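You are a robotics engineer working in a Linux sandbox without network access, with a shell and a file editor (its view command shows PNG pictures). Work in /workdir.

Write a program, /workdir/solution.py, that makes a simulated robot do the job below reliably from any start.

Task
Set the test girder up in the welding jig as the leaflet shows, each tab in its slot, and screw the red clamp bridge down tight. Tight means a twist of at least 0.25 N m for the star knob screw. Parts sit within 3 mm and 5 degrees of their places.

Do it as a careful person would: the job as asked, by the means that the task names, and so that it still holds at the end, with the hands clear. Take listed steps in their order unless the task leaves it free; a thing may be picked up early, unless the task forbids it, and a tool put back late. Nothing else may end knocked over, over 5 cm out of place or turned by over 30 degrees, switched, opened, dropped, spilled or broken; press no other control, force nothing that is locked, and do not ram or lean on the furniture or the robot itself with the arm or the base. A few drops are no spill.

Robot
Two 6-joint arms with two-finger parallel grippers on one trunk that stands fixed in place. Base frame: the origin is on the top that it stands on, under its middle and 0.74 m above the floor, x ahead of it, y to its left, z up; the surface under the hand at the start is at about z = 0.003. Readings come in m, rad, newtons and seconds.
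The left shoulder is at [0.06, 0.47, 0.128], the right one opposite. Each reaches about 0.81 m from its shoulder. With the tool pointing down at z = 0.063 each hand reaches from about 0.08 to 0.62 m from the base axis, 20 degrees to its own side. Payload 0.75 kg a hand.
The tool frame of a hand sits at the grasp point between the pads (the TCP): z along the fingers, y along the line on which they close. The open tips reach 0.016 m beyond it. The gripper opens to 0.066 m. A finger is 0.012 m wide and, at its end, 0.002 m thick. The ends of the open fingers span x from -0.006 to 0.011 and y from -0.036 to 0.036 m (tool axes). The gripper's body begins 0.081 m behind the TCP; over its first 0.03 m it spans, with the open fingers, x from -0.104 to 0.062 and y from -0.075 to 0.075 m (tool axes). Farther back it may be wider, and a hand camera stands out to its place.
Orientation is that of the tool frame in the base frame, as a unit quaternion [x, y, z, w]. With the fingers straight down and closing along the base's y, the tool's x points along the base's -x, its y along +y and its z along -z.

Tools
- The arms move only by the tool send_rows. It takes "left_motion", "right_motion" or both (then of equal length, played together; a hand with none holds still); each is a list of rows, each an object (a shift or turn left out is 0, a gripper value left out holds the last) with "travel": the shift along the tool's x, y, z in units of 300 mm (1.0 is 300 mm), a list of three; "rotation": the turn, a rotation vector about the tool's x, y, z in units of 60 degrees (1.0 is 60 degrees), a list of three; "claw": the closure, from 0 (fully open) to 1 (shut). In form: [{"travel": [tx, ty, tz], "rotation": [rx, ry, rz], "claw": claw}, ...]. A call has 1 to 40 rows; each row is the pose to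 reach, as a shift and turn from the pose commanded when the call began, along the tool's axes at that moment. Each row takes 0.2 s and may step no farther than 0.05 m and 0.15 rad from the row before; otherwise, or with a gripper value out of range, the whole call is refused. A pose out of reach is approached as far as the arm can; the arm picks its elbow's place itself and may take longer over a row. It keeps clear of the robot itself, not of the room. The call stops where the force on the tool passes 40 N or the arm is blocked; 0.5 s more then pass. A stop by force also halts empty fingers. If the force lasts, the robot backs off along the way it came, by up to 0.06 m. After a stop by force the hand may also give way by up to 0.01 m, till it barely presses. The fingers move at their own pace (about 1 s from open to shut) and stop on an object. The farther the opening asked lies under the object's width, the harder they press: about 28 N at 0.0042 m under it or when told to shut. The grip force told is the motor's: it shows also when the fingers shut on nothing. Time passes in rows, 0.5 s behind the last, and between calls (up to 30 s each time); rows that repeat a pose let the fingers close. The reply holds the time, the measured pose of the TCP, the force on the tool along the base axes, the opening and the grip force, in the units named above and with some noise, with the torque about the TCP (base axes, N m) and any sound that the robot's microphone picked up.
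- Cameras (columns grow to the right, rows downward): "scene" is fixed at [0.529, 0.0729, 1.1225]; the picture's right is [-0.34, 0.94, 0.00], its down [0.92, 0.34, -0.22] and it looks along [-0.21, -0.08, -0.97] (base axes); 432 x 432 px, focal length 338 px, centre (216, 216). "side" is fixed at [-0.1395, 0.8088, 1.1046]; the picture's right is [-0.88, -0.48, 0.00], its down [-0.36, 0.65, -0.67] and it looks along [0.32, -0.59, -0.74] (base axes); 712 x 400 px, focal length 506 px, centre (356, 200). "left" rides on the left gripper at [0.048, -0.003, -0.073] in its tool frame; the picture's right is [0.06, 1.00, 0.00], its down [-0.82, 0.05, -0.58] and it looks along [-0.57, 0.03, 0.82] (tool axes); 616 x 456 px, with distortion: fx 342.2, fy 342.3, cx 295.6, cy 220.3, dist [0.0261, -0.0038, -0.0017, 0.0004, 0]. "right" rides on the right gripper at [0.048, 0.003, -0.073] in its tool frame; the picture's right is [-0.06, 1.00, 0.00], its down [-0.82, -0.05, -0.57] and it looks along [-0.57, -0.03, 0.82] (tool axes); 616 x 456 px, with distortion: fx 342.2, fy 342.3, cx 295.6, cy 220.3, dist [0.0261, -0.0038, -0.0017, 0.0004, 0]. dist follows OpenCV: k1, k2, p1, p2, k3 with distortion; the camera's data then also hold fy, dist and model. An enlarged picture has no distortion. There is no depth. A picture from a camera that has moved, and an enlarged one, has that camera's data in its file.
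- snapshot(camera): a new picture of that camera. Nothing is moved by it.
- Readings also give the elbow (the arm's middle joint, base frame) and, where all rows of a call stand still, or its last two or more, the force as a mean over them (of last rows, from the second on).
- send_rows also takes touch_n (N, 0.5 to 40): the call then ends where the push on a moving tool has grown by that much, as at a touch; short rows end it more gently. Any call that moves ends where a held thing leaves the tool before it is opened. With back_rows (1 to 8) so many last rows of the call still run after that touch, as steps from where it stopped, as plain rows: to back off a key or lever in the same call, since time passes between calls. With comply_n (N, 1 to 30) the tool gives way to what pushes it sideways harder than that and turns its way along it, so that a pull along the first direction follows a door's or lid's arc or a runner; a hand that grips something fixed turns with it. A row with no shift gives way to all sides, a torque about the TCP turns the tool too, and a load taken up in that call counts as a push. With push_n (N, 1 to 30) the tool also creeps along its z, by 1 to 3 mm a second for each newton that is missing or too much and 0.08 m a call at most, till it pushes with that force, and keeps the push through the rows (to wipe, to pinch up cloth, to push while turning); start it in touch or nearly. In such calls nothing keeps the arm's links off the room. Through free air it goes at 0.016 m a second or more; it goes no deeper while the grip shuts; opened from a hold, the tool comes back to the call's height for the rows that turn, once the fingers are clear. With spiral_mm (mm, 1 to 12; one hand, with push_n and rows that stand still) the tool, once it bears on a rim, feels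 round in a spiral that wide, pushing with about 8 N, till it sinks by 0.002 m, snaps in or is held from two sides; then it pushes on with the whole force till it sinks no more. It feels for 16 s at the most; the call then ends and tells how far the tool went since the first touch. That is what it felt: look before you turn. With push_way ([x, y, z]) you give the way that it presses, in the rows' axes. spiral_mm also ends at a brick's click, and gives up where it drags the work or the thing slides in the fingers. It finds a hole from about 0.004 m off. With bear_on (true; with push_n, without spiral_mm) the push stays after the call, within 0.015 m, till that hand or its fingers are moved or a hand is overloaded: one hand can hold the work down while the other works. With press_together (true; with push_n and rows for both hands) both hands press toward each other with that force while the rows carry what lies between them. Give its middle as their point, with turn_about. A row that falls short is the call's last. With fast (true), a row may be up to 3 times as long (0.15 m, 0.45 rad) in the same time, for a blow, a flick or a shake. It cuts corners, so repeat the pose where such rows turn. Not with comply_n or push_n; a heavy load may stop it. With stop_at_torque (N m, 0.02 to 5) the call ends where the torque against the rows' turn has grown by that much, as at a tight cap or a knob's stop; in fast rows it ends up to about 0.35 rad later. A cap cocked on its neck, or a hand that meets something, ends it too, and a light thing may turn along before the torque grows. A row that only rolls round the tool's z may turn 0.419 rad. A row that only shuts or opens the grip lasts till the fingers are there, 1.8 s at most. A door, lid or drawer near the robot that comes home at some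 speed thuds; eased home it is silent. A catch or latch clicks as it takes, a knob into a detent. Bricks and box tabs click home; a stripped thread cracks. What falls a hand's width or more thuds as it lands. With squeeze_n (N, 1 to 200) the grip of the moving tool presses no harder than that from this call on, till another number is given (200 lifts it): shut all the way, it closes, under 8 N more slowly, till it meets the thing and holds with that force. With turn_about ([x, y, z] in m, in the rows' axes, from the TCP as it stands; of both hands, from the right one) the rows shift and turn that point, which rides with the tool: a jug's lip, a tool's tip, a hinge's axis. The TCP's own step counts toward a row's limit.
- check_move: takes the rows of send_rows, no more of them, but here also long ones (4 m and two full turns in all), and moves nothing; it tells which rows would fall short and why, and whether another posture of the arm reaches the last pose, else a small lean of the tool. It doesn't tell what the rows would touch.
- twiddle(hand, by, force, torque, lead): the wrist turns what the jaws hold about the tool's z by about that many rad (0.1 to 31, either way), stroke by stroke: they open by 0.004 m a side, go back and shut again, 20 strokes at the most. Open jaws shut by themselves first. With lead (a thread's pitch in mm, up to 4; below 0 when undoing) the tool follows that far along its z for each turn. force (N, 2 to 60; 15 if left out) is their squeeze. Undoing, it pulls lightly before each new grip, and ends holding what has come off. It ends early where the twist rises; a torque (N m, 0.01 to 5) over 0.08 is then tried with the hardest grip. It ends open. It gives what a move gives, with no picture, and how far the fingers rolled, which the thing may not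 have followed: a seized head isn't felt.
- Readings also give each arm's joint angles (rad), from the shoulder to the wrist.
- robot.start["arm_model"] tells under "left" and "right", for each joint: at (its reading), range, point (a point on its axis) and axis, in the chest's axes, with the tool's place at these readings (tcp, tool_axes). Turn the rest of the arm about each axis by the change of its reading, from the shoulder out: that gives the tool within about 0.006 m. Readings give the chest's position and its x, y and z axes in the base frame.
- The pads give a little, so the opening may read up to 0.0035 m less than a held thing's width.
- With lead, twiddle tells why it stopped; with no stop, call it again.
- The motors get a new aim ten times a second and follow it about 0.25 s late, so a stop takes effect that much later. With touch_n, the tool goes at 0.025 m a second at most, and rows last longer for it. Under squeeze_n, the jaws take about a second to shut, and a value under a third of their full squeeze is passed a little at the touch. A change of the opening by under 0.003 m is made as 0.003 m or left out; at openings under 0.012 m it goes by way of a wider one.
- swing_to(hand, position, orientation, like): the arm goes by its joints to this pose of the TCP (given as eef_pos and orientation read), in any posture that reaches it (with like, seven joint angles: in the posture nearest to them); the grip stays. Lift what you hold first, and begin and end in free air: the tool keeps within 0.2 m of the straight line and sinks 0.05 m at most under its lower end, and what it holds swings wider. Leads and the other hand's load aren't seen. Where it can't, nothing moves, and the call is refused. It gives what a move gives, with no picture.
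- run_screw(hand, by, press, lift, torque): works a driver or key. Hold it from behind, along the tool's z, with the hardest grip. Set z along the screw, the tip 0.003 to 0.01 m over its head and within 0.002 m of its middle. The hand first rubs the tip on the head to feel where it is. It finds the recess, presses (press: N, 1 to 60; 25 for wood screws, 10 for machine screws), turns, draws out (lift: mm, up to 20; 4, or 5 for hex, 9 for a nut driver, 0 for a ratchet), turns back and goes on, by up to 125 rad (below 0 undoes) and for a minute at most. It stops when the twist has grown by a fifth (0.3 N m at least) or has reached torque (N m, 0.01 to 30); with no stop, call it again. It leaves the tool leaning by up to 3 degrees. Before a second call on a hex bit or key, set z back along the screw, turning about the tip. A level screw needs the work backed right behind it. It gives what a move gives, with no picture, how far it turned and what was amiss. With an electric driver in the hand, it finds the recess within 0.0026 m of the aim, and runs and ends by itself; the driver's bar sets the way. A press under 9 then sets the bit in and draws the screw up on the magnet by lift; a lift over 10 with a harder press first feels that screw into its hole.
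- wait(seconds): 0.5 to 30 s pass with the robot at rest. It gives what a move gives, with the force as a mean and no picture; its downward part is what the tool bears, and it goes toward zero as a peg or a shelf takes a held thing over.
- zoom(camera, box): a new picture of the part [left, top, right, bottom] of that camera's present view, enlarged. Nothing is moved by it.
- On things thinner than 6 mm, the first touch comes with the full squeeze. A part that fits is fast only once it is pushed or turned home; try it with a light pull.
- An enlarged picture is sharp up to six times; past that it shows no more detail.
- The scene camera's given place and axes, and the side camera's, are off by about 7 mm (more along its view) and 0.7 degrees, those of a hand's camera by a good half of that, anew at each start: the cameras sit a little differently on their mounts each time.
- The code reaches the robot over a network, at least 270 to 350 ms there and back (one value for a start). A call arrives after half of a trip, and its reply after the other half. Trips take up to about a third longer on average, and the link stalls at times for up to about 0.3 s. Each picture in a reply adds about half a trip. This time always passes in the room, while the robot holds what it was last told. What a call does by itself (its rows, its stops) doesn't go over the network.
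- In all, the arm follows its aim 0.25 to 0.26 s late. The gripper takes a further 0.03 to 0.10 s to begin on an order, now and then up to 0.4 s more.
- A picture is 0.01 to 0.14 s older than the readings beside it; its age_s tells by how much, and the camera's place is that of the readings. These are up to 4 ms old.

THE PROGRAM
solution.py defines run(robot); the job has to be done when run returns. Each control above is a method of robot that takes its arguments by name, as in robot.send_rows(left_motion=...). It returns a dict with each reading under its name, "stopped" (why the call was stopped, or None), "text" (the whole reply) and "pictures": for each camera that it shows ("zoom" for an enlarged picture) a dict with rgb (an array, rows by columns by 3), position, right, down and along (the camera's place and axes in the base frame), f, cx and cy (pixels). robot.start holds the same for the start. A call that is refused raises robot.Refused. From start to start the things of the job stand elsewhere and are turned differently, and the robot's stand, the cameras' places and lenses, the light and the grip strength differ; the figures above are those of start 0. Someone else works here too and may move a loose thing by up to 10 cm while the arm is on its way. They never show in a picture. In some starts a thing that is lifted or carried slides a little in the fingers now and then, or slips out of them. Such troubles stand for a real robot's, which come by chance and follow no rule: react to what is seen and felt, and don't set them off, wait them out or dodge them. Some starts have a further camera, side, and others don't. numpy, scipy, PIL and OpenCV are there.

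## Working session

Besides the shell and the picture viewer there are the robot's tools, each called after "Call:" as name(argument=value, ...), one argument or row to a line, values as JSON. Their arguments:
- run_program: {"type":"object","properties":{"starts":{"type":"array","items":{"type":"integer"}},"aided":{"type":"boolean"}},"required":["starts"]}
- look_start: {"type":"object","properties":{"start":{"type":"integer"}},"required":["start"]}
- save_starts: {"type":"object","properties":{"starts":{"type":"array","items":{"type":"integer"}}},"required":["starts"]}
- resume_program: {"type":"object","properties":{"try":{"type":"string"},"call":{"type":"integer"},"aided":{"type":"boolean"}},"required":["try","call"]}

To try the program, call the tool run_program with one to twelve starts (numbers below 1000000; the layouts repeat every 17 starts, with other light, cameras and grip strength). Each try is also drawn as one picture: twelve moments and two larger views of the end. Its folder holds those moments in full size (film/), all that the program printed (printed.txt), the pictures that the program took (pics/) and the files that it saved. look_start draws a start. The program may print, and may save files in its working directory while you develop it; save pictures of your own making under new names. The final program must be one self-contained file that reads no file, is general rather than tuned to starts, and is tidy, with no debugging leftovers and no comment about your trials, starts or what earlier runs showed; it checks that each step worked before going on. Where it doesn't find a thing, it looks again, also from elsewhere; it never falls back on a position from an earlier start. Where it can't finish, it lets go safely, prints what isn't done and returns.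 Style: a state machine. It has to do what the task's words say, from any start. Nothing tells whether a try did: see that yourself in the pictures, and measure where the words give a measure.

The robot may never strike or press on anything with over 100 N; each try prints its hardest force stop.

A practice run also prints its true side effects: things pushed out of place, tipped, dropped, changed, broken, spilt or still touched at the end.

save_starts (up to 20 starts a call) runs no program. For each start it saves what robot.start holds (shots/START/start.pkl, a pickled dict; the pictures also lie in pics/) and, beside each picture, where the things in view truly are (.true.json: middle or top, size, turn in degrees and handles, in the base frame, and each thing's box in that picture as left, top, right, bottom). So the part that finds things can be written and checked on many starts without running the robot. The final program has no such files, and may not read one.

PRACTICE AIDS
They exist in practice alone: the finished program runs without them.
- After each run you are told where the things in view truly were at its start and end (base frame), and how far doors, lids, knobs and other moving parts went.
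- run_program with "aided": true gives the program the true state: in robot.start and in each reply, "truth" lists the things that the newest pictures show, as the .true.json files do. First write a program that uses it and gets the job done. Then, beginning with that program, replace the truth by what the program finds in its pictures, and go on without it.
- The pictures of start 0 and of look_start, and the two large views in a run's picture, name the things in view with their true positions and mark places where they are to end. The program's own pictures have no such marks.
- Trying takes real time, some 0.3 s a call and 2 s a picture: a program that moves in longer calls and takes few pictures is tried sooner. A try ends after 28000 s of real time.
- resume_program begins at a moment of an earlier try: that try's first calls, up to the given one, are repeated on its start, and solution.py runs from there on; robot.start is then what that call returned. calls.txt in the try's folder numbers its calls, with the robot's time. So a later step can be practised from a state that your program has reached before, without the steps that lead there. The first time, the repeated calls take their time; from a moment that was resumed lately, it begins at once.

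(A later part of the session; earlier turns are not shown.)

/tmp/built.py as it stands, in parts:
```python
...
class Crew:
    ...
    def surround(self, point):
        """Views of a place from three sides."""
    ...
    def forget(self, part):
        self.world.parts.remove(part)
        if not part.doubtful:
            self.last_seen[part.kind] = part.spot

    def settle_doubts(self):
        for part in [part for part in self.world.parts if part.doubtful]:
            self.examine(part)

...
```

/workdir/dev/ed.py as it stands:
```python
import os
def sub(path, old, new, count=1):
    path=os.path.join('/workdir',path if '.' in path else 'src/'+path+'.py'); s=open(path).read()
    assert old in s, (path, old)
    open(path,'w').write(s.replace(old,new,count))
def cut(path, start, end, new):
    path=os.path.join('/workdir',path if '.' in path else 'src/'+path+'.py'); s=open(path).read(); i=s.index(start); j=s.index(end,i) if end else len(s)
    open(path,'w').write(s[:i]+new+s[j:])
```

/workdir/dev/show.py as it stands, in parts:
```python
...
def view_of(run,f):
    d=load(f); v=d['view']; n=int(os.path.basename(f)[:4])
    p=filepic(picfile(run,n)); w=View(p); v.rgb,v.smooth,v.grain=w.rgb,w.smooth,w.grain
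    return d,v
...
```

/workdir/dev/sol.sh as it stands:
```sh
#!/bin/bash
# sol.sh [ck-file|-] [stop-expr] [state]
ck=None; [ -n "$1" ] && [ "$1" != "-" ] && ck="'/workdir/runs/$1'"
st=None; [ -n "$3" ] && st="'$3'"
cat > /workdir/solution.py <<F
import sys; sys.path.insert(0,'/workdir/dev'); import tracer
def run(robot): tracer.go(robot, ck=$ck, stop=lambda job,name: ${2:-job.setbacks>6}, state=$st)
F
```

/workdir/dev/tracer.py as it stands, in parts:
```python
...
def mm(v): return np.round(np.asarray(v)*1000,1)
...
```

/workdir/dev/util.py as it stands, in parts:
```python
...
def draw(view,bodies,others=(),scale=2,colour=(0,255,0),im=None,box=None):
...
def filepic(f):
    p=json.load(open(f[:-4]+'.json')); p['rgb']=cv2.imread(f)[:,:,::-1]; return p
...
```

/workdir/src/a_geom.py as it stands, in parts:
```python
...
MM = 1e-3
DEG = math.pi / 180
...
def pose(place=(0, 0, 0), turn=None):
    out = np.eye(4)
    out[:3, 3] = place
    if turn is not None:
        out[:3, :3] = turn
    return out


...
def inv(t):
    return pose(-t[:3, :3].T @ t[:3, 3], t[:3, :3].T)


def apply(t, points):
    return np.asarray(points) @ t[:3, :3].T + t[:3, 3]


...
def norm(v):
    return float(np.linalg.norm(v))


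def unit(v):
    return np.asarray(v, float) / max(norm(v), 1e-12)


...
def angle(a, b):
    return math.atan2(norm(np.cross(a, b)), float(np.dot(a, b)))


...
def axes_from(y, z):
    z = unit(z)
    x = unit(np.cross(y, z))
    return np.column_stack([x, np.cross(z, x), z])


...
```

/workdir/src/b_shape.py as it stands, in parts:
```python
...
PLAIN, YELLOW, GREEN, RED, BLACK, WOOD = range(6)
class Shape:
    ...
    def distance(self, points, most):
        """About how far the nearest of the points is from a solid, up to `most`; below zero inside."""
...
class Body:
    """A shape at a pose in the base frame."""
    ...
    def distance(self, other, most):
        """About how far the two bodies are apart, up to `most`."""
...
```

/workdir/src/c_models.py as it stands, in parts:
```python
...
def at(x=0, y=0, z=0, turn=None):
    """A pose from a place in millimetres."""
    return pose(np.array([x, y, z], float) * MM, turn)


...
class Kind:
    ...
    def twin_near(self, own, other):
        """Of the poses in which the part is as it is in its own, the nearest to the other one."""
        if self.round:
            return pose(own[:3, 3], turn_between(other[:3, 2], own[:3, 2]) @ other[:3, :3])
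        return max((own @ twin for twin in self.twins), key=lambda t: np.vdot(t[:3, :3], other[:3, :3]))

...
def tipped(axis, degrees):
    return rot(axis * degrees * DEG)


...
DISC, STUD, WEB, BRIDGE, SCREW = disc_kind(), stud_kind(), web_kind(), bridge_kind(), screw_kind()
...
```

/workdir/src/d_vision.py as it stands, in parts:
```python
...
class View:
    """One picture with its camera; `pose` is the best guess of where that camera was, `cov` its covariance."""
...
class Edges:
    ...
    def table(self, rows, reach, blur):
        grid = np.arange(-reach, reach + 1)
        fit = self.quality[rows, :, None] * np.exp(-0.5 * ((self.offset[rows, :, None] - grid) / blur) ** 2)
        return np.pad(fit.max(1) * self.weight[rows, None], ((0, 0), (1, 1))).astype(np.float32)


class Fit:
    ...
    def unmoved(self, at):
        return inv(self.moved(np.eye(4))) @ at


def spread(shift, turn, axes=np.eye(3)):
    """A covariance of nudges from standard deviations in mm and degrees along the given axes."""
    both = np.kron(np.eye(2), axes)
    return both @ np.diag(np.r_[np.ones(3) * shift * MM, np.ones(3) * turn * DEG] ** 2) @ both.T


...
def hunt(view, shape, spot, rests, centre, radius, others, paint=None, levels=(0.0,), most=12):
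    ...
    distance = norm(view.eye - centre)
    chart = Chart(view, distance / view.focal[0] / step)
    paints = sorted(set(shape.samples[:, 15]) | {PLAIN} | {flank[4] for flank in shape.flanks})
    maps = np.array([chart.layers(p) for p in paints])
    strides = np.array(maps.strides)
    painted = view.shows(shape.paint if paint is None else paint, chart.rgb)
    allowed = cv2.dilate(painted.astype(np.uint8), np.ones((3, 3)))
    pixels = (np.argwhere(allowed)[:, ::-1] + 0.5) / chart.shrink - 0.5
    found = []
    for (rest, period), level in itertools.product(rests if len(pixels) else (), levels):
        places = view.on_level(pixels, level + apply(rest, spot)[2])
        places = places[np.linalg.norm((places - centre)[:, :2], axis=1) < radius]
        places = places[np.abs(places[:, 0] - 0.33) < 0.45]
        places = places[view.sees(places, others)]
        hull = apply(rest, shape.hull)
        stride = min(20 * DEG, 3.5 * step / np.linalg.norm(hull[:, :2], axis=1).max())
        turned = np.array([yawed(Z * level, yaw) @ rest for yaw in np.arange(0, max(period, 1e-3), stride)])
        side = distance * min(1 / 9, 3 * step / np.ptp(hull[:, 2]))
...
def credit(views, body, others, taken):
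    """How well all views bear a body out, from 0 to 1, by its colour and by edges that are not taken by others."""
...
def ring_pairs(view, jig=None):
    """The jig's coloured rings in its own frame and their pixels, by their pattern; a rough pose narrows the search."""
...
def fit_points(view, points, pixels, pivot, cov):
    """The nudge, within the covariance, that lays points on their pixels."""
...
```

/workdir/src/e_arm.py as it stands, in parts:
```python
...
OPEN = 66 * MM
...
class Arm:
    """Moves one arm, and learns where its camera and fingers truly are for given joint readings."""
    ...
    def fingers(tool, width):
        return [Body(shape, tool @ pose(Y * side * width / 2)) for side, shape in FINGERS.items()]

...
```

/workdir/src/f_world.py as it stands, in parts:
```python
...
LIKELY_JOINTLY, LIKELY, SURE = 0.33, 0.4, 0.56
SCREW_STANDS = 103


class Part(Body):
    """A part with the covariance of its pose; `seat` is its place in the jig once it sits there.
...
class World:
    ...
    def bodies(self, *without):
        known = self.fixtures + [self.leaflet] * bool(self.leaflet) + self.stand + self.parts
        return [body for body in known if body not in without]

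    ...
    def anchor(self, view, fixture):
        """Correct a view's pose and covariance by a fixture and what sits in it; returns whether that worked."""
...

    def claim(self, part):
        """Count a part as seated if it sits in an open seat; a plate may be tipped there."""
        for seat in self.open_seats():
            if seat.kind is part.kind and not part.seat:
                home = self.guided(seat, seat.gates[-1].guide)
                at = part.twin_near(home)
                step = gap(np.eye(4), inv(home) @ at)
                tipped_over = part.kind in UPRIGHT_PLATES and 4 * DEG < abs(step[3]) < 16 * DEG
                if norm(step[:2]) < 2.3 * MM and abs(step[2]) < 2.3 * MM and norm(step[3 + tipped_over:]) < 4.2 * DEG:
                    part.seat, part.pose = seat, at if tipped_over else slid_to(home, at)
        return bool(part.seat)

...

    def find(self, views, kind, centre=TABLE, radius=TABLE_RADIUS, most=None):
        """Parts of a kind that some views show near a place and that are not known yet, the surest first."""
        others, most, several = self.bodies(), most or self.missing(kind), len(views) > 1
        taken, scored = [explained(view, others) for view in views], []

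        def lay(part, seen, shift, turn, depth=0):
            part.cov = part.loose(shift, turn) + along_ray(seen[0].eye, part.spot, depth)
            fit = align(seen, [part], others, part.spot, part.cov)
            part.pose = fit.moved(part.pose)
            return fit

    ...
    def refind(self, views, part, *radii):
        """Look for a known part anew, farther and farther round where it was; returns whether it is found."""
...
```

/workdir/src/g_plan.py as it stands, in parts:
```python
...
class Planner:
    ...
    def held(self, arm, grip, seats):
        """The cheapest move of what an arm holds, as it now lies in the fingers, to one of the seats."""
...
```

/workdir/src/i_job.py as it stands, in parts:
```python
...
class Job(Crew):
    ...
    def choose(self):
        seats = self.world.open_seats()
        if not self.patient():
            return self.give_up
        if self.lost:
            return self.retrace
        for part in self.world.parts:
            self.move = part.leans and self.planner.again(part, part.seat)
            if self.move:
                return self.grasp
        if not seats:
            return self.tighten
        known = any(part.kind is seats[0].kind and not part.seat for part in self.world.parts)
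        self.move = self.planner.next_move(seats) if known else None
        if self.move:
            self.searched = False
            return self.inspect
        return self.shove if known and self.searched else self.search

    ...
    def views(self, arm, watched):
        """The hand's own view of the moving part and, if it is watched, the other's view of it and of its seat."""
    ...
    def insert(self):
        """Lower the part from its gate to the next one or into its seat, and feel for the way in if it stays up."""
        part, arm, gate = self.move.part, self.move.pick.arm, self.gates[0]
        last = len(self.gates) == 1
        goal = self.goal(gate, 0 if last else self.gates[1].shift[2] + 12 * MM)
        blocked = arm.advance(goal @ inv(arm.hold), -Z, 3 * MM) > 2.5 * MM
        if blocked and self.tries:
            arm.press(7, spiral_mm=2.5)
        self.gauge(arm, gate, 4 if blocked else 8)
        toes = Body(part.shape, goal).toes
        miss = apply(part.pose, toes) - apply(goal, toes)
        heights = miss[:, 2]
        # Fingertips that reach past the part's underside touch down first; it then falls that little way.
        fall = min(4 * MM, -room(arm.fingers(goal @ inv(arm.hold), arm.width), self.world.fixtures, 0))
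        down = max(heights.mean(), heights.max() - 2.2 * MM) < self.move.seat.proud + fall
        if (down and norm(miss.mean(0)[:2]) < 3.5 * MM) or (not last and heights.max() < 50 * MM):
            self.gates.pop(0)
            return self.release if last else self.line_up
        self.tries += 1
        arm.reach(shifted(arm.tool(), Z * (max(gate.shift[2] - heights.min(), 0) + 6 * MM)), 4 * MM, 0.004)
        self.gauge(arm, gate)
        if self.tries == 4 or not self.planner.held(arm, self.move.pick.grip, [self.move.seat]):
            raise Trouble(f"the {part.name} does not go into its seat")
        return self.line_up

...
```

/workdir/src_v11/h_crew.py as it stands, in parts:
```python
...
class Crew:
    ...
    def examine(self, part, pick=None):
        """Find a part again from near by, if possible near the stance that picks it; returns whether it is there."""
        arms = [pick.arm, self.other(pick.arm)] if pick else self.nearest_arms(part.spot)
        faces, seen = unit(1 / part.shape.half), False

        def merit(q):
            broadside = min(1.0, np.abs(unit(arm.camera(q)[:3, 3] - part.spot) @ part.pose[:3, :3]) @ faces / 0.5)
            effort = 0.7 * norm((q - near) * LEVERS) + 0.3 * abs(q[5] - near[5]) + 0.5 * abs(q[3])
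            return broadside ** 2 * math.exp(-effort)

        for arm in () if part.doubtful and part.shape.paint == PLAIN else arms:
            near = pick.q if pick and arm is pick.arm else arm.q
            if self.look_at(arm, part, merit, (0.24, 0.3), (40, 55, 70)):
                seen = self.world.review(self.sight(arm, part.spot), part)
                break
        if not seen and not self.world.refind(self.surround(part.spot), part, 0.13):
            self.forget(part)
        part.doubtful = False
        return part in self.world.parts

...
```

```bash
cd /workdir; grep -n "JIG_HOLES\|BLOCK_HOLES\|SCREW_HOLES\|JIG_TOP\|DISC_HOLES\|def jig" -A1 src/c_models.py | head -50; sed -n '/^class View/,/^def mosaic/p' src/d_vision.py | head -60; cat dev/fdrop.py | head -60; grep -n "screw" runs/030_start35/log.txt | head -30 | cut -c1-190
```

```text
5:JIG_TOP, BRIDGE_TOP = 30 * MM, 85 * MM
6:DISC_HOLES = [(0, 125), (50, 75), (-50, 75), (50, -75), (-50, -75), (0, -125)]
7-STUD_HOLE = (50, -125)
--
9:JIG_HOLES = [(x, y) for x in (-50, 0, 50) for y in range(-125, 126, 50)]
10:BLOCK_HOLES = [(x, y, 26) for x in (-152, -77) for y in (-0.5, -75.5, -150.5)] + [(0, 0, 46)]
11:SCREW_HOLES = [(0, -76, 46), (0, -151, 46)]
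12-RACK_ROW = np.arange(-112.5, 113, 45)
--
20:def jig_shape():
21-    s = Shape()
--
25:    for hole in JIG_HOLES:
26:        paint = YELLOW if hole in DISC_HOLES else GREEN if hole == STUD_HOLE else PLAIN
27-        if paint:
--
56:    for hole in BLOCK_HOLES[:-1]:
57-        s.mark(hole, 8, weight=2)
58:    for hole in SCREW_HOLES:
59-        s.mark(hole, 4.8, weight=2)
class View:
    """One picture with its camera; `pose` is the best guess of where that camera was, `cov` its covariance."""

    def __init__(self, picture):
        self.rgb = picture["rgb"].astype(np.float32)
        self.height, self.width = self.rgb.shape[:2]
        self.focal = np.array([picture["f"], picture.get("fy", picture["f"])])
        self.centre = np.array([picture["cx"], picture["cy"]]) - 0.5
        self.dist = np.array(picture.get("dist", np.zeros(5)), float)
        self.given = pose(picture["position"], axes_from(picture["down"], picture["along"]))
        self.pose, self.cov = self.given, None
        self.smooth = cv2.GaussianBlur(self.rgb, (0, 0), 0.6)
        self.dark = np.percentile(tint(BLACK, self.smooth[::4, ::4]), 25) + 0.3
        self.grain = float(np.median(contrast(np.diff(self.smooth[::4, ::2], axis=1)))) / 2
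        self.blind = []

    @property
    def eye(self):
        return self.pose[:3, 3]

    @property
    def near(self):
        return self.eye[2] < 0.6

    def doubt_at(self, point):
        """The covariance that the doubt about the camera's pose gives to a thing at a point."""
        return repivot(self.cov, self.eye, point)

    def slack(self, point):
        return self.doubt_at(point) + spread(0.25, 0.1)

    def project(self, points):
        p = apply(inv(self.pose), points)
        depth = p[..., 2]
        x, y = np.moveaxis(np.clip(p[..., :2] / np.maximum(depth, 1e-4)[..., None], -2, 2), -1, 0)
        k1, k2, p1, p2, k3 = self.dist
        r2 = x * x + y * y
        gain = 1 + r2 * (k1 + r2 * (k2 + r2 * k3))
        bent = np.stack([x * gain + 2 * p1 * x * y + p2 * (r2 + 2 * x * x),
                         y * gain + p1 * (r2 + 2 * y * y) + 2 * p2 * x * y], -1)
        return np.where(depth[..., None] > 0.01, bent * self.focal + self.centre, -1e4)

    def rays(self, pixels):
        flat = (np.reshape(pixels, (-1, 1, 2)) - self.centre) / self.focal
        flat = cv2.undistortPoints(flat.astype(float), np.eye(3), self.dist)[:, 0]
        return np.column_stack([flat, np.ones(len(flat))]) @ self.pose[:3, :3].T

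    def on_level(self, pixels, z):
        rays = self.rays(pixels)
        return self.eye + rays * ((z - self.eye[2]) / np.minimum(rays[:, 2], -1e-3))[:, None]

    def inside(self, pixels, border=3):
        return ((pixels > border) & (pixels < (self.width - 1 - border, self.height - 1 - border))).all(-1)

    def colours(self, pixels):
        if not pixels.size:
            return np.zeros((0, 3))
        grid = np.atleast_2d(pixels[..., 0]).astype(np.float32), np.atleast_2d(pixels[..., 1]).astype(np.float32)
        out = cv2.remap(self.smooth, *grid, cv2.INTER_LINEAR, borderMode=cv2.BORDER_REPLICATE)
        return out.reshape(pixels.shape[:-1] + (3,))
"""fdrop.py [run:k ...]: the joint finder on the collected drops; PIC=1 draws, PLAN=1 plans the way back"""
from show import *
import f_world,re
from multiprocessing import Pool
def case(item):
    run,k=item.split(':'); run=glob.glob(f'/workdir/runs/*{run}')[-1].split('/')[-1]
    if int(k)>20:
        V=[]
        for n in (int(k)-4,int(k)-2,int(k)):
            d,v=view_of(run,sorted(glob.glob(f'/workdir/runs/{run}/fit/{n:04d}_find*.pkl'))[0]); V.append(v)
        kind,a,_,w=d['extra']; return run,dict(world=w,views=V,kind=kind,centre=a[0],truth=[],pairs=[])
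    d=load(f'/workdir/runs/{run}/drop{k}.pkl')
    for v in d['views']:
        u=View(filepic(picfile(run,v.n))); v.rgb,v.smooth=u.rgb,u.smooth
    return run,d
def one(item):
    run,d=case(item); w,V,kind=d['world'],d['views'],d['kind']; tracer.TRUTH.update(now=d['truth'],pairs=d['pairs'])
    os.chdir('/tmp'); t=time.process_time(); f_world.LIKELY=0.3
    r=w.find(V,kind,d['centre'],0.13,2)
    out='%s %s %ds '%(item[-4:],kind.name[:3],time.process_time()-t)+' | '.join('%.2f t%d e%s'%(p.merit,np.degrees(angle(p.pose[:3,2],Z)),(lambda e:'%.0f'%norm(eval(re.sub(r'(\d|\.) +',r'\1,',e.split('ERR ')[1].split(' tilt')[0]))) if e else mm(p.spot).round())(true_error(w,p))) for p in r)
    if r: pickle.dump(r[0].pose,open('/tmp/found_%s.pkl'%item.replace(':','_'),'wb'))
    ims=[]
    if os.environ.get('PIC'):
        for v in V:
            v.rgb=np.clip(v.rgb/255,0,1)**0.7*255; im=draw(v,r[:1] or [w.rack],w.bodies(),2); c=v.project(d['centre']*(1,1,0.3))*2; h=330; c=np.clip(c,h,(im.shape[1]-h,im.shape[0]-h)).astype(int)
            ims.append(cv2.resize(im[c[1]-h:c[1]+h,c[0]-h:c[0]+h],(440,440),interpolation=cv2.INTER_AREA))
    return out,ims
ALL=sorted('%s:%s'%(f.split('/')[-2],f[-5]) for f in glob.glob('/workdir/runs/*/drop?.pkl'))+['028_start106:792','030_start35:527']
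if __name__=='__main__':
    items=[a if '_' in a else [x for x in ALL if x.endswith(a)][0] for a in sys.argv[1:]] or ALL
    R=Pool(2).map(one,items,1)
    print('; '.join(o for o,_ in R))
    if os.environ.get('PIC'): mont(sum((i for _,i in R),[]),'/tmp/s.png',3,None,None)
10:  13    47    find 1 star knob screw 9.1s 0.74[261.  -4. 139.] t16  0.71[ 553. -204.   21.] t81 
49:  53   154    find 1 star knob screw 1.2s 0.72[274.  -6. 107.] t41 
50:  53   154    track r star knob screw True g0 m11 s0.71 a18 st0.4 [-0.7 -0.4  0.1] [-1.   1.6  1.2]° at [273.8  -5.9 107.3] 
316: 237   555 == inspect right star knob screw [274.  -6. 107.] -> block [  0. -76. 103.] lean 40/0 cost 0.9
319: 239   560    find 1 star knob screw 1.3s 0.43[274.  -6. 106.] t33 
320: 239   560    track r star knob screw True g0 m15 s0.68 a28 st1.9 [-2.6 -1.1 -1.8] [-4.  10.9 -0.4]° at [274.2  -6.  105.9] 
321: 239   561 == grasp right star knob screw [274.  -6. 106.] -> block [  0. -76. 103.] lean 24/0 cost 0.4
325: 242   566    track r star knob screw True g0 m35/29 s0.72 a41 st0.2 [-0.2  0.2  0.4] [ 0.3  0.1 -0.1]° at [274.1  -5.9 106.3] 
332: 249   580    track r star knob screw True g0 m44/39/31/36 s0.70 a51 st1.5 [-0.7 -0.3 -0.1] [-0.3  1.4  0.1]° at [274.2  -7.6 154.6] 
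339: 254   592    track r+l star knob screw True g0 m104/99/97/96 s0.69 a111 st1.3 [ 0.  -0.4 -0.3] [-0.1  0.1 -0. ]° slip 0.0 0.9 at [ 463.  -173.2  187.4] 
345: 257   601    track r+l star knob screw True g0 m106/102/99/99 s0.69 a115 st2.5 [-0.9 -0.3 -0.4] [ 0.1  0.3 -0. ]° slip 0.0 1.6 at [ 460.6 -171.5  165.1] 
350: 260   609    track r+l star knob screw True g0 m103/100/96/96 s0.67 a112 st0.7 [-0.2 -0.1 -0. ] [ 0.1  0.  -0. ]° slip 0.0 0.2 at [ 461.9 -173.4  165.7] 
355: 263   618    track r+l star knob screw True g0 m106/100/98/98 s0.69 a116 st2.7 [-0.3 -0.2 -0.4] [ 0.   0.1 -0.1]° slip 0.0 1.7 at [ 461.6 -171.   164.9] 
361: 271   631    track r+l star knob screw True g0 m100/95/94/92 s0.68 a108 st1.0 [-0.1 -0.8 -0.1] [-0.4  0.1 -0.2]° slip 0.0 0.3 at [ 461.6 -172.8  149.1] 
366: 274   639    track r+l star knob screw True g0 m108/103/101/100 s0.70 a116 st2.6 [-0.5 -0.4 -0. ] [ 0.2  0.1 -0.1]° slip 0.0 1.9 at [ 462.4 -172.7  171.2] 
372: 277   648    track r+l star knob screw True g0 m104/100/98/97 s0.67 a114 st1.4 [-0.5 -0.2 -0.3] [0.3 0.1 0.1]° slip 0.0 0.8 at [ 460.7 -173.2  165.6] 
380: 287   686    track r+l star knob screw True g1 m70/77/75/74 s0.64 a97 st2.1 [-1.8 -1.5  0.4] [-3.8  4.9 -3.2]° slip 0.0 1.1 at [ 465.1 -169.8  118.1] 
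388: 292   695    track r+l star knob screw True g0 m122 s0.74 a126 st3.1 [-3.  -3.3 -0.4] [ 1.8 -1.9 -0.5]° slip 0.3 0.4 at [ 461. -174.  119.] 
389: 292   695   VERIFY star knob screw not seated [-0.4 -1.9 -3.1] [0.3 0.1 0. ]°
441: 328   778    track r star knob screw True g0 m17 s0.63 a29 st0.7 [-0.1  1.   0.7] [-0.3 -0.4 -0.3]° at [ 460.8 -172.9  119.6] 
```

```bash
cd /workdir; sed -n 1,50p dev/show.py; grep -n "def look" -A22 src/e_arm.py; grep -n "def credit" -B1 -A22 src/d_vision.py; ls runs/030_start35/fit | grep -n "find" | head -40 | tr '\n' ' '
```

```text
"""show.py run out cols size item...   item = call[:raw]; draws the last fit of that call, cropped round the part"""
import sys,glob,os; sys.path[:0]=['/workdir/dev']
import tracer; from tracer import *
from util import draw,mont,filepic
def picfile(run,n):
    calls=[int(l.split()[0]) for l in open(f'/workdir/runs/{run}/calls.txt') if l.split()[-1] in('snapshot','zoom')]
    fs=sorted([f for f in glob.glob(f'/workdir/runs/{run}/pics/*.png') if not os.path.basename(f).startswith('000')],key=lambda f:int(os.path.basename(f).split('_')[0]))
    return fs[calls.index(n)-len(calls)]
def view_of(run,f):
    d=load(f); v=d['view']; n=int(os.path.basename(f)[:4])
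    p=filepic(picfile(run,n)); w=View(p); v.rgb,v.smooth,v.grain=w.rgb,w.smooth,w.grain
    return d,v
def crop(run,item,size,half=None):
    n,*opt=item.split(':'); tag=[o for o in opt if o not in('raw','all','full')]
    fs=sorted(glob.glob(f'/workdir/runs/{run}/fit/{int(n):04d}_{tag[0] if tag else "track"}*.pkl'),key=lambda f:('seated' not in f,os.path.getmtime(f))) or glob.glob(f'/workdir/runs/{run}/fit/{int(n):04d}_*.pkl')
    d,v=view_of(run,fs[-1]); B=d['bodies']; sc=3
    v.rgb0=v.rgb; g=np.clip(v.rgb/255,0,1)**0.65*255; v.rgb=g
    if 'raw' in opt or not B: im=cv2.resize(g[:,:,::-1].astype(np.uint8),None,fx=sc,fy=sc,interpolation=cv2.INTER_CUBIC)
    elif 'all' in opt: im=draw(v,[b for b in B+d['others'] if len(b.shape.samples)],[],sc)
    else: im=draw(v,B,d['others'],sc)
    if B and 'full' not in opt:
        px=v.project(apply(B[0].pose,B[0].shape.hull))*sc; px=np.clip(px,0,(im.shape[1],im.shape[0])); c=(px.min(0)+px.max(0))/2; h=min(np.ptp(px,axis=0).max()*0.62+20,im.shape[0]/2)
        c=np.clip(c,h,(im.shape[1]-h,im.shape[0]-h)); im=im[int(c[1]-h):int(c[1]+h),int(c[0]-h):int(c[0]+h)]
    return cv2.resize(im,(size,size*im.shape[0]//im.shape[1]),interpolation=cv2.INTER_AREA)
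if __name__=='__main__':
    run,cols,size=sys.argv[1],int(sys.argv[2]),int(sys.argv[3]); items=sys.argv[4:]
    mont([crop(run,i,size) for i in items],'/tmp/s.png',cols,None,items)
186:    def look(self, target=None, size=0.1):
187-        """A view of the hand's camera; with a target, enlarged to about that size round it."""
188-        self.lens.pose = self.camera(self.q)
189-        frame = np.array([self.lens.width, self.lens.height])
190-        share = 1 if target is None else max(0.2, size * self.lens.focal[1] / norm(target - self.lens.eye) / frame[1])
191-        if share > 0.85:
192-            picture = self.robot.snapshot(camera=self.hand)["pictures"][self.hand]
193-        else:
194-            corner = np.clip(self.lens.project(target) - frame * share / 2, 0, frame * (1 - share))
195-            box = [int(v) for v in np.r_[corner, corner + frame * share]]
196-            picture = self.robot.zoom(camera=self.hand, box=box)["pictures"]["zoom"]
197-        view = View(picture)
198-        q = self.chain.inverse(view.given @ inv(self.mount), self.q)
199-        view.q = self.q if q is None else q
200-        view.pose, view.cov = self.camera(view.q), self.doubt(view.q)
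201-        view.blind = self.fingers(view.pose @ inv(self.eye), self.width)
202-        return view
203-
204-    # -- its moves
205-
206-    def send(self, commands, claw=None, **options):
207-        """Play rows that lead through commanded joint angles; returns why they were cut short, if they were."""
208-        reply = None
437-
438:def credit(views, body, others, taken):
439-    """How well all views bear a body out, from 0 to 1, by its colour and by edges that are not taken by others."""
440-    tallies = []
441-    for view, ways in zip(views, taken):
442-        edges = Edges([view], [body], others)
443-        if len(edges.points) >= 8:
444-            edges.search(3)
445-            borne = edges.match(np.zeros(len(edges.points)), 1.2)[0]
446-            weight = edges.weight * np.where(np.isnan(ways[tuple(np.rint(edges.pixels).astype(int).T[::-1])]), 1, 0.1)
447-            share = weight.sum() / drawn(view, edge_rows(view, [body]))[2].sum()
448-            doubled = np.exp(2j * bearing(edges.normal))
449-            crosswise = weight * ((doubled / (weight @ doubled)).real < 0)
450-            filling = apply(body.pose, body.shape.filling)
451-            painted = view.shows(body.shape.paint, view.colours(view.project(filling[view.sees(filling, others)])))
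452-            tallies.append((share, share * math.log(overall(borne[None], weight, edges.paint)[0]),
453-                            crosswise @ borne, crosswise.sum(), painted.sum(), painted.size))
454-    if not tallies:
455-        return 0.0
456-    share, logarithm, crosswise, all_crosswise, painted, all_painted = np.sum(tallies, axis=0)
457-    merit = math.exp(logarithm / share) * min(1.0, share / (0.45 * min(2, len(views))))
458-    if body.shape.paint != PLAIN:
459-        return merit * min(1.0, painted / (0.6 * all_painted + 1e-9))
460-    return min(merit, 1.3 * crosswise / (all_crosswise + 1))
2:0013_find_bridge.pkl 3:0013_find_disc.pkl 4:0013_find_screw.pkl 5:0013_find_stud.pkl 19:0053_find_screw.pkl 22:0055_find_disc.pkl 45:0087_find_disc.pkl 72:0122_find_disc.pkl 109:0171_find_disc.pkl 132:0205_find_disc.pkl 153:0239_find_screw.pkl 196:0295_find_disc.pkl 218:0328_find_stud.pkl 385:0523_find_stiffener.pkl 387:0525_find_stiffener.pkl 389:0527_find_stiffener.pkl 391:0529_find_stiffener.pkl 393:0532_find_stiffener.pkl 395:0534_find_stiffener.pkl 397:0536_find_stiffener.pkl 399:0538_find_stiffener.pkl 401:0540_find_stiffener.pkl 443:0579_find_stiffener.pkl 445:0581_find_stiffener.pkl 447:0583_find_stiffener.pkl 449:0594_find_stiffener.pkl 451:0596_find_stiffener.pkl 453:0599_find_stiffener.pkl 455:0601_find_stiffener.pkl 457:0603_find_stiffener.pkl 459:0605_find_stiffener.pkl 461:0607_find_stiffener.pkl 463:0609_find_stiffener.pkl 465:0611_find_stiffener.pkl 467:0613_find_stiffener.pkl 469:0615_find_stiffener.pkl 471:0617_find_stiffener.pkl 472:0619_find_stiffener.pkl 473:0621_find_stiffener.pkl 474:0624_find_stiffener.pkl 
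```

```bash
cd /workdir; cat > dev/lean.py <<'E'
from show import *
import copy
d,v35=view_of('030_start35','/workdir/runs/030_start35/fit/0239_find_screw.pkl'); kind,a,_,w=d['extra']
d2,v35b=view_of('030_start35','/workdir/runs/030_start35/fit/0053_find_screw.pkl')
os.chdir('/tmp')
w.parts=[p for p in w.parts if p.seat or p.kind.shape.paint==PLAIN]
def anchored(run,name):
    v=View(filepic(f'/workdir/runs/{run}/pics/{name}.png')); v.cov=spread(25,5)
    mount=pose((0.048,0.003*(1 if 'right' in name else -1),-0.073),axes_from((-0.82,-0.05*(1 if 'right' in name else -1),-0.57),(-0.57,-0.03*(1 if 'right' in name else -1),0.82)))
    pairs=ring_pairs(v,w.jig.pose)
    if pairs:
        fit=fit_points(v,apply(w.jig.pose,pairs[0]),pairs[1],v.eye,v.cov); v.pose,v.cov=fit.unmoved(v.pose),4*fit.cov+spread(1,0.3)
    ok=w.anchor(v,w.jig); ok=w.anchor(v,w.jig); v.blind=Arm.fingers(v.pose@inv(mount),OPEN)
    print(name,bool(pairs),ok,mm(v.eye)); return v
def tell(p): 
    hole=inv(w.jig.pose)@p.pose; ax=hole[:3,2]; c=hole[:3,3]-ax*hole[2,3]/ax[2]
    return '%.2f spot %s lean %.0f az %.0f crosses top at %s tip %s'%(getattr(p,'merit',0),mm(p.spot),np.degrees(angle(ax,Z)),np.degrees(np.arctan2(ax[1],ax[0])),mm(c),mm(hole[:3,3]-ax*0.0955))
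if __name__=='__main__':
    V=[anchored('033_start120',n) for n in ('277_right','281_right','323_left')]
    c=np.array([0.274,-0.006,0.106])
    for name,vs in (('277',V[:1]),('281',V[1:2]),('323',V[2:]),('all',V),('35a',[v35]),('35b',[v35b]),('35',[v35,v35b])):
        r=w.find(vs,SCREW,c,0.13,1); print(name,[tell(p) for p in r],[p.doubtful for p in r])
        if name=='all': best=r
    mont([draw(v,best,w.bodies(),1) for v in V],'/tmp/s.png',2,None,None)
E
cd dev; python lean.py
```

```text
Traceback (most recent call last):
  File "/workdir/dev/lean.py", line 1, in <module>
    from show import *
  File "/workdir/dev/show.py", line 4, in <module>
    from util import draw,mont,filepic
  File "/workdir/dev/util.py", line 3, in <module>
    from mont import mont
  File "/workdir/dev/mont.py", line 2, in <module>
    run,cols,size=sys.argv[1],int(sys.argv[2]),int(sys.argv[3]); ims=[]
                  ~~~~~~~~^^^
IndexError: list index out of range
```

```bash
cd /workdir/dev; mv mont.py pics.py; grep -n "mont(" *.py | grep -v "^pics" | cut -c1-150 | head -8; cat > mont.py <<'E'
import cv2,numpy as np
def mont(ims,path,cols,size=None,labels=None):
    ims=[cv2.imread(i) if isinstance(i,str) else i for i in ims]
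    if size: ims=[cv2.resize(i,(size,size*i.shape[0]//i.shape[1]),interpolation=cv2.INTER_AREA) for i in ims]
    h,w=max(i.shape[0] for i in ims),max(i.shape[1] for i in ims); rows=-(-len(ims)//cols)
    out=np.zeros((rows*h,cols*w,3),np.uint8)
    for k,i in enumerate(ims):
        y,x=k//cols*h,k%cols*w; out[y:y+i.shape[0],x:x+i.shape[1]]=i
        if labels: cv2.putText(out,str(labels[k]),(x+3,y+14),0,0.5,(0,255,255),1)
    cv2.imwrite(path,out)
E
python lean.py
```

```text
bench.py:24:mont(ims,'/tmp/s.png',9,None,['%s/%d %.2f'%(p[0][-2:],p[1],s) for p,_,s in C])
blockfit.py:32:mont(ims,'/tmp/s.png',2,None,list('abcd'))
dropview.py:10:mont(ims,'/tmp/s.png',5,None,names)
fdrop.py:33:    if os.environ.get('PIC'): mont(sum((i for _,i in R),[]),'/tmp/s.png',3,None,None)
ft.py:25:    mont(ims,'/tmp/s.png',3,None,labels)
lean.py:24:    mont([draw(v,best,w.bodies(),1) for v in V],'/tmp/s.png',2,None,None)
rackfit.py:48:    mont(ims,'/tmp/s.png',2,None,list('abcd'))
rackfit2.py:15:mont(ims,'/tmp/s.png',2,None,list('abcd'))
277_right False True [216.1 -22.3 292.3]
281_right False True [268.2 -68.5 220.5]
323_left False True [370.    5.4 304.8]
277 ['0.41 spot [273.2  -5.8 104.1] lean 44 az -176 crosses top at [  55.  -155.9    0. ] tip [  63.4 -155.3   -8.9]'] [True]
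281 ['0.64 spot [273.8  -5.7 106.2] lean 33 az -111 crosses top at [   2.6 -114.1    0. ] tip [   7.1 -102.   -20. ]'] [True]
323 [] []
all ['0.61 spot [273.6  -6.  105.7] lean 23 az -109 crosses top at [  -4.3 -129.6    0. ] tip [  -0.2 -117.7  -29.5]'] [False]
35a ['0.54 spot [273.8  -6.1 106.8] lean 31 az -117 crosses top at [   6.4 -119.6    0. ] tip [  12.3 -108.1  -21.5]'] [True]
35b ['0.72 spot [273.8  -5.7 106.8] lean 42 az -106 crosses top at [  4.5 -93.7   0. ] tip [  6.6 -86.5  -8.3]'] [True]
35 ['0.76 spot [273.8  -6.  106.8] lean 25 az -108 crosses top at [  -3.3 -126.2   -0. ] tip [   0.7 -114.2  -26.9]'] [False]
```

```bash
cd /workdir; sed -n 20,45p src/c_models.py; cd dev; cat > /tmp/t.py <<'E'
import sys; sys.path.insert(0,'/workdir/dev')
from lean import *
k=apply(inv(w.jig.pose),np.array([0.2737,-0.0059,0.1062])); print(mm(k)); 
for zc in (-5,-7,-10):
    dd=k-np.array([0,-125,zc])*MM; print(zc,np.degrees(angle(dd,Z)),np.degrees(np.arctan2(dd[1],dd[0])), mm(k-unit(dd)*0.1145))
E
python /tmp/t.py
```

```text
def jig_shape():
    s = Shape()
    s.box((-85, 85), (-160, 160), (-30, 0), weight=0)
    s.box((-30, 30), (-178, 178), (-30, -20), weight=0)
    s.slot(0, 0, 0, 170, 320)
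    for hole in JIG_HOLES:
        paint = YELLOW if hole in DISC_HOLES else GREEN if hole == STUD_HOLE else PLAIN
        if paint:
            s.mark((*hole, 0.2), 13.05, paint)
            s.mark((*hole, 0.2), 8.1, paint, False)
        else:
            s.mark((*hole, 0), 7.85, weight=0.5)
    for hole in INSERTS:
        s.mark((*hole, 0.2), 9.05, YELLOW)
        s.mark((*hole, 0.2), 5, YELLOW, False)
    return s.done(8)


def rack_shape():
    s = Shape(PLAIN, 4)
    s.box((-36.1, 263.7), (-135.1, 135.1), (0, 10), WOOD, 1.5)
    for side in (-1, 1):
        s.box((-32, 121.5), sorted((side * 64.3, side * 75.9)), (10, 20))
        s.box(sorted((159 + side * 3.5, 159 + side * 10.8)), (-90, 90), (10, 22))
        for y in RACK_ROW:
            wider = 0.5 * (y < -50)
[ -14.8 -160.2   76.2]
-5 25.201844027539885 -112.7649186805104 [   4.1 -115.3  -27.4]
-7 24.668893355907 -112.7649186805104 [   3.7 -116.2  -27.9]
-10 23.908016356728037 -112.7649186805104 [   3.2 -117.4  -28.5]
```

```bash
cd /workdir; cat > /tmp/e.py <<'E'
import sys; sys.path.insert(0,'/workdir/dev')
from ed import *
sub('f_world','''SCREW_STANDS = 103
''','''SCREW_STANDS = 103
# A screw that is stuck through one of the jig's wide holes leans with its tip on the table.
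SCREW_LEANS = at(z=-7, turn=tipped(Y, 24.5)) @ at(z=72.5)
''')
sub('f_world','''    @property
    def leans(self):''','''    @property
    def propped(self):
        """Whether it lies as it could not on a level top or in a socket."""
        tilts = [0] + [angle(rest[:3, 2], Z) for rest, _ in self.kind.rests]
        return np.abs(np.subtract(tilts, angle(self.pose[:3, 2], Z))).min() > 12 * DEG

    @property
    def leans(self):''')
sub('f_world','''    def find(self, views, kind,''','''    def stuck(self, part, eye):
        """The pose in which a screw leans in one of the jig's holes and shows its knob where this one does, if any."""
        poses = [self.jig.pose @ at(*hole, turn=tipped(Z, turn)) @ SCREW_LEANS
                 for hole in JIG_HOLES for turn in range(0, 360, 4)]
        misses = np.linalg.norm(np.cross(np.array(poses)[:, :3] @ np.r_[SCREW.spot, 1] - eye, unit(part.spot - eye)), axis=1)
        return [SCREW.twin_near(poses[i], part.pose) for i in np.argsort(misses)[:6] if misses[i] < 4 * MM]

    def find(self, views, kind,''')
sub('f_world','''        found = []
        for merit, part in sorted(scored''','''        for _, seen in scored[:3 * (kind is SCREW)]:
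            for guess in self.stuck(seen, views[0].eye):
                part = Part(kind, guess, None)
                lay(part, views, 1.5, 1)
                scored.append((1.15 * credit(views, part, others, taken), part))
                part.doubtful = not several
        found = []
        for merit, part in sorted(scored''')
E
python /tmp/e.py; cd dev; python lean.py
```

```text
277_right False True [216.1 -22.3 292.3]
281_right False True [268.2 -68.5 220.5]
323_left False True [370.    5.4 304.8]
277 ['0.73 spot [273.2  -5.8 105. ] lean 24 az -116 crosses top at [  -0.4 -129.5    0. ] tip [   5.4 -117.6  -29.2]'] [True]
281 ['0.79 spot [273.7  -6.  105.9] lean 25 az -108 crosses top at [  -3.9 -127.4    0. ] tip [   0.2 -115.1  -28.2]'] [True]
323 [] []
all ['0.69 spot [273.6  -6.  105.8] lean 24 az -110 crosses top at [  -3.7 -129.     0. ] tip [   0.6 -117.   -29.1]'] [False]
35a ['0.83 spot [274.3  -6.1 105.8] lean 25 az -109 crosses top at [  -2.7 -127.4    0. ] tip [   1.5 -115.2  -28.2]'] [True]
35b ['0.88 spot [273.8  -5.6 106.1] lean 25 az -108 crosses top at [  -4.  -126.9    0. ] tip [   0.  -114.7  -28.1]'] [True]
35 ['0.86 spot [273.9  -6.  106.7] lean 25 az -109 crosses top at [  -3.1 -126.6    0. ] tip [   0.9 -114.7  -27.1]'] [False]
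```

```bash
cd /workdir; cat > /tmp/e.py <<'E'
import sys; sys.path.insert(0,'/workdir/dev')
from ed import *
sub('f_world','''        poses = [self.jig.pose @ at(*hole, turn=tipped(Z, turn)) @ SCREW_LEANS
                 for hole in JIG_HOLES for turn in range(0, 360, 4)]
        misses = np.linalg.norm(np.cross(np.array(poses)[:, :3] @ np.r_[SCREW.spot, 1] - eye, unit(part.spot - eye)), axis=1)
''','''        poses = self.jig.pose @ SCREW_LEANS
        misses = np.linalg.norm(np.cross(poses[:, :3] @ np.r_[SCREW.spot, 1] - eye, unit(part.spot - eye)), axis=1)
''')
sub('f_world','''SCREW_LEANS = at(z=-7, turn=tipped(Y, 24.5)) @ at(z=72.5)''',
'''SCREW_LEANS = np.array([at(*hole, -7, tipped(Z, turn) @ tipped(Y, 24.5)) @ at(z=72.5)
                        for hole in JIG_HOLES for turn in range(0, 360, 4)])''')
sub('f_world',"The pose in which a screw leans in one of the jig's holes and shows its knob where this one does, if any.",
"The poses in which a screw leans in one of the jig's holes and shows its knob where this one does.")
sub('h_crew','''        if not seen and not self.world.refind(self.surround(part.spot), part, 0.13):
            self.forget(part)
''','''        if not seen or (part.propped and part.shape.paint != PLAIN):
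            seen = self.world.refind(self.surround(part.spot), part, 0.13) or seen
        if not seen:
            self.forget(part)
''')
sub('i_job','''        if self.lost:
            return self.retrace
''','''        if self.lost:
            return self.retrace
        self.settle_doubts()
''')
sub('i_job','''        if self.tries == 4 or not self.planner.held(arm, self.move.pick.grip, [self.move.seat]):
''','''        if self.tries == 4 or not self.planner.held(arm, self.move.pick.grip, [self.move.seat]):
            self.world.suspect(self.move.seat, part)
''')
sub('f_world','''    def claim(self, part):''','''    def suspect(self, seat, part):
        """Cast doubt on the loose things near a seat of the jig into which a part does not go."""
        for other in self.parts:
            if seat.on is self.jig and other is not part and not other.seat:
                other.doubtful = other.distance(Body(part.shape, seat.pose), 0.05) < 0.05

    def claim(self, part):''')
E
python /tmp/e.py; grep -n "def at" -A4 src/*.py | head; cd dev; python lean.py | tail -7; sed -n '/^class Arm/,$p' ../src/e_arm.py | sed -n '/-- its moves/,$p'
```

```text
src/c_models.py:15:def at(x=0, y=0, z=0, turn=None):
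src/c_models.py-16-    """A pose from a place in millimetres."""
src/c_models.py-17-    return pose(np.array([x, y, z], float) * MM, turn)
src/c_models.py-18-
src/c_models.py-19-
277 ['0.73 spot [273.2  -5.8 105. ] lean 24 az -116 crosses top at [  -0.4 -129.5    0. ] tip [   5.4 -117.6  -29.2]'] [True]
281 ['0.79 spot [273.7  -6.  105.9] lean 25 az -108 crosses top at [  -3.9 -127.4    0. ] tip [   0.2 -115.1  -28.2]'] [True]
323 [] []
all ['0.69 spot [273.6  -6.  105.8] lean 24 az -110 crosses top at [  -3.7 -129.    -0. ] tip [   0.6 -117.   -29.1]'] [False]
35a ['0.83 spot [274.3  -6.1 105.8] lean 25 az -109 crosses top at [  -2.7 -127.4    0. ] tip [   1.5 -115.2  -28.2]'] [True]
35b ['0.88 spot [273.8  -5.6 106.1] lean 25 az -108 crosses top at [  -4.  -126.9   -0. ] tip [   0.  -114.7  -28.1]'] [True]
35 ['0.86 spot [273.9  -6.  106.7] lean 25 az -109 crosses top at [  -3.1 -126.6    0. ] tip [   0.9 -114.7  -27.1]'] [False]
    # -- its moves

    def send(self, commands, claw=None, **options):
        """Play rows that lead through commanded joint angles; returns why they were cut short, if they were."""
        reply = None
        for first in range(0, len(commands), 40):
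            back = inv(self.chain.forward(self.command))
            steps = [back @ self.chain.forward(q) for q in commands[first:first + 40]]
            rows = [{"travel": (step[:3, 3] / 0.3).tolist(), "rotation": (rotvec(step[:3, :3]) / (60 * DEG)).tolist(),
                     **({} if claw is None else {"claw": claw})} for step in steps]
            reply = self.robot.send_rows(**{self.hand + "_motion": rows}, **options)
            self.command = commands[first + len(rows) - 1]
            self.read(reply)
            cut = reply["stopped"] or ("out of reach" in reply["text"] and "out of reach")
            if cut or "push_n" in options:
                self.sync()
                return cut or None
        return None

    def leads(self, q):
        """How far the command has to lead each joint, going down and going up."""
        return self.friction + DROOP * self.weights(q)[0]

    def aim(self, q):
        return q + self.leads(q)[self.heading, range(6)]

    def sync(self):
        """Give the robot a whole command for where the arm is; rows only tell it changes."""
        self.command = self.q + self.leads(self.q).mean(0)
        at = self.chain.forward(self.command)
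        with contextlib.suppress(self.robot.Refused):
            self.read(self.robot.swing_to(hand=self.hand, position=at[:3, 3].tolist(), like=self.reading,
                                          orientation=Rotation.from_matrix(at[:3, :3]).as_quat().tolist()))

    def relax(self):
        """Stop pressing on whatever the tool touches."""
        self.send([self.q + self.leads(self.q).mean(0)] * 2)

    def play(self, commands):
        cut = self.send(commands + commands[-1:])
        if cut:
            raise Trouble(f"the {self.hand} arm stopped: {cut}")

    def follow(self, waypoints, stride=0.04, last_stride=None):
        """Go through joint waypoints, with each command ahead of its joint by that joint's friction."""
        before, commands = self.heading.copy(), [self.command]
        here, turned, last = self.q, self.q, np.zeros(6)
        for q in waypoints:
            heading = np.where(np.abs(q - here) > 7e-4, q > here, self.heading).astype(int)
            turned = np.where(heading != self.heading, here, turned)
            self.heading = heading
            if last.any() and unit(last) @ unit(q - here) < 0.8:
                commands.append(commands[-1])
            for share in (0.15, 1):
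                commands += self.between(commands[-1], self.aim(here + (q - here) * share),
                                         last_stride if last_stride and q is waypoints[-1] else stride)
            self.unsure += 1.5 * norm(q - here)
            here, last = q, q - here
        self.play(commands[1:])
        self.learn_friction(before, (self.q - turned) * (2 * self.heading - 1) > 1e-3)

    def learn_friction(self, before, moved):
        ahead, behind = (self.heading, range(6)), (1 - self.heading, range(6))
        self.unsure /= self.unsure + 1
        surprise = self.command - self.aim(self.q)
        surprise *= np.maximum(self.unsure, 1 - 5e-3 / np.maximum(np.abs(surprise), 1e-6)) * np.where(moved, 1, 0.7)
        self.friction[ahead] += surprise
        self.friction[behind] += surprise * np.where(self.heading == before, 0.7, 0.3)
        self.friction += (FRICTION - self.friction) * 0.08
        band = np.maximum(self.friction[1] - self.friction[0], 0.5 * np.ptp(FRICTION, axis=0))
        self.friction[behind] = self.friction[ahead] + band * (1 - 2 * self.heading)

    def between(self, a, b, stride):
        count = 1
        while True:
            steps = [a + (b - a) * k / count for k in range(count + 1)]
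            poses = [self.chain.forward(q) for q in steps]
            worst = max(max(norm(g[:3]) / stride, norm(g[3:]) / 0.13) for g in map(gap, poses, poses[1:]))
            if worst <= 1:
                return steps[1:]
            count = max(count + 1, int(count * worst))

    def line(self, *tools):
        """Joint waypoints along straight lines from where the tool is through the given poses."""
        out, here = [], self.tool()
        for tool in tools:
            step = gap(here, tool)
            count = int(max(norm(step[:3]) / 0.03, norm(step[3:]) / 0.15)) + 1
            out += [self.joints_for(blend(here, tool, k / count)) for k in range(1, count + 1)]
            here = tool
        if np.abs(np.diff([self.q] + out, axis=0)).max() > 1.2:
            raise Trouble(f"the {self.hand} wrist would have to turn over")
        return out

    def miss(self, tool, way, points):
        """How far points that ride with the tool are from where that pose would have them: across a way, and along."""
        miss = apply(self.tool(), points) - apply(tool, points)
        return np.linalg.norm(np.cross(miss, way), axis=1).max(), float((miss @ way).mean())

    def reach(self, tool, within, stride=0.012):
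        """Go straight to a pose, and on toward it while the tool stays short."""
        for _ in range(3):
            self.follow(self.line(tool), stride)
            if norm(self.tool()[:3, 3] - tool[:3, 3]) < within:
                break

    def poise(self, tool, way, points, within, back=10 * MM):
        """Come to a pose exactly: slowly, and with every joint last moving as it will on the way ahead."""
        q = self.joints_for(tool)
        behind = shifted(tool, -way * back)
        lean = self.joints_for(behind) - q
        lean = np.sign(lean + 1e-4) * np.maximum(np.abs(lean), np.array([3, 7, 5, 3, 4, 3]) * 1e-3)
        for _ in range(3):
            self.follow(self.line(behind)[:-1] + [q + lean, q + 0.75 * lean, q], 0.008, max(1.1 * MM, within))
            across, along = self.miss(tool, way, points)
            if across < within and abs(along) < 2.5 * MM:
                break

    def advance(self, tool, way, beyond, firmness=1.0):
        """Go on to a pose and a little beyond, in stages so short that a blocked tool presses only lightly.

        Returns how far the tool stays short of the pose.
        """
        short = (tool[:3, 3] - self.tool()[:3, 3]) @ way
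        while True:
            q = self.joints_for(shifted(tool, -way * max(short - firmness * STAGE, -beyond)))
            self.play(self.between(self.command, self.aim(q), 1.6 * MM))
            before, short = short, (tool[:3, 3] - self.tool()[:3, 3]) @ way
            if before - firmness * STAGE <= -beyond or before - short < 0.25 * STAGE or short < 0.5 * MM - beyond:
                return short

    def spread_fingers(self, width):
        self.send([self.command], claw=float(np.clip(1 - width / OPEN, 0, 1)))

    def take(self, part, hold):
        """Note that the fingers hold a part, whose pose in the tool's frame is `hold`; or none."""
        self.load, self.hold, self.first_hold, self.bearings = part, hold, hold, None
        self.unsure += 3

    def press(self, force, **options):
        """Push what is held straight down."""
        return self.send([self.command] * 3, push_n=force, push_way=(-self.tool()[2, :3]).tolist(), **options)

    def roll(self, to, pace=0.4, **options):
        """Turn the last joint alone to an angle; returns why that was cut short, if it was."""
        start = self.command
        count = int(abs(to - start[5]) / pace) + 1
        commands = [np.r_[start[:5], roll] for roll in [*np.linspace(start[5], to, count + 1)[1:], to]]
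        batch = min(40, int(3 / pace))
        for first in range(0, count + 1, batch):
            cut = self.send(commands[first:first + batch], **options)
            if cut:
                return cut
        return None

    def slides(self, odds):
        """Guesses at the held part's pose: as it was, slid and turned between the pads, pushed up, or as first taken.

        The pads keep it square to them, so what it seems to be askew is halved each time.
        """
        tool, part = self.tool(), self.load
        pinch, first = apply(tool, PINCH), part.kind.twin_near(part.pose @ inv(self.hold) @ self.first_hold, part.pose)
        slid = gap(pose(pinch), part.pose @ inv(first) @ pose(pinch)).reshape(2, 3) @ tool[:3, :3]
        at = nudged(first, (slid * [(1, 0.5, 1), (0.5, 1, 0.5)] @ tool[:3, :3].T).ravel(), pinch)

        def play(scale):
            slide = spread((3 * scale, 0.3, 3 * scale), np.array([0.3, 5, 0.3]) * scale + (0.6, 0, 0.6), tool[:3, :3])
            return part.spinless(repivot(slide, pinch, part.spot)) + part.loose(0.3, 0.3)

        guesses = [(at, play(0.25), 0), (at, play(1.2), odds), (shifted(at, Z * 7 * MM), play(1.2), odds + 2),
                   (at, play(3), odds + 5)]
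        return guesses + [(first, play(0.4), 2)] * (norm(gap(first, at) * (1, 1, 1, 0.04, 0.04, 0.04)) > 2.5 * MM)

    def swings(self):
        """Guesses at the held part's pose if it has swung far round between the pads."""
        tool, (at, cov, _) = self.tool(), self.slides(0)[3]
        return [(nudged(at, np.r_[0, 0, 0, tool[:3, 1] * turn * DEG], apply(tool, PINCH)), cov, 0)
                for turn in (-30, 30, -60, 60, -90, 90)]
```

```bash
cd /workdir; cp -r src src_v12; dev/sol.sh - "job.setbacks>8"; cat solution.py; df -h /workdir | tail -1
```

```text
import sys; sys.path.insert(0,'/workdir/dev'); import tracer
def run(robot): tracer.go(robot, ck=None, stop=lambda job,name: job.setbacks>8, state=None)
/dev/vda        252G  7.1G   75G   9% /
```

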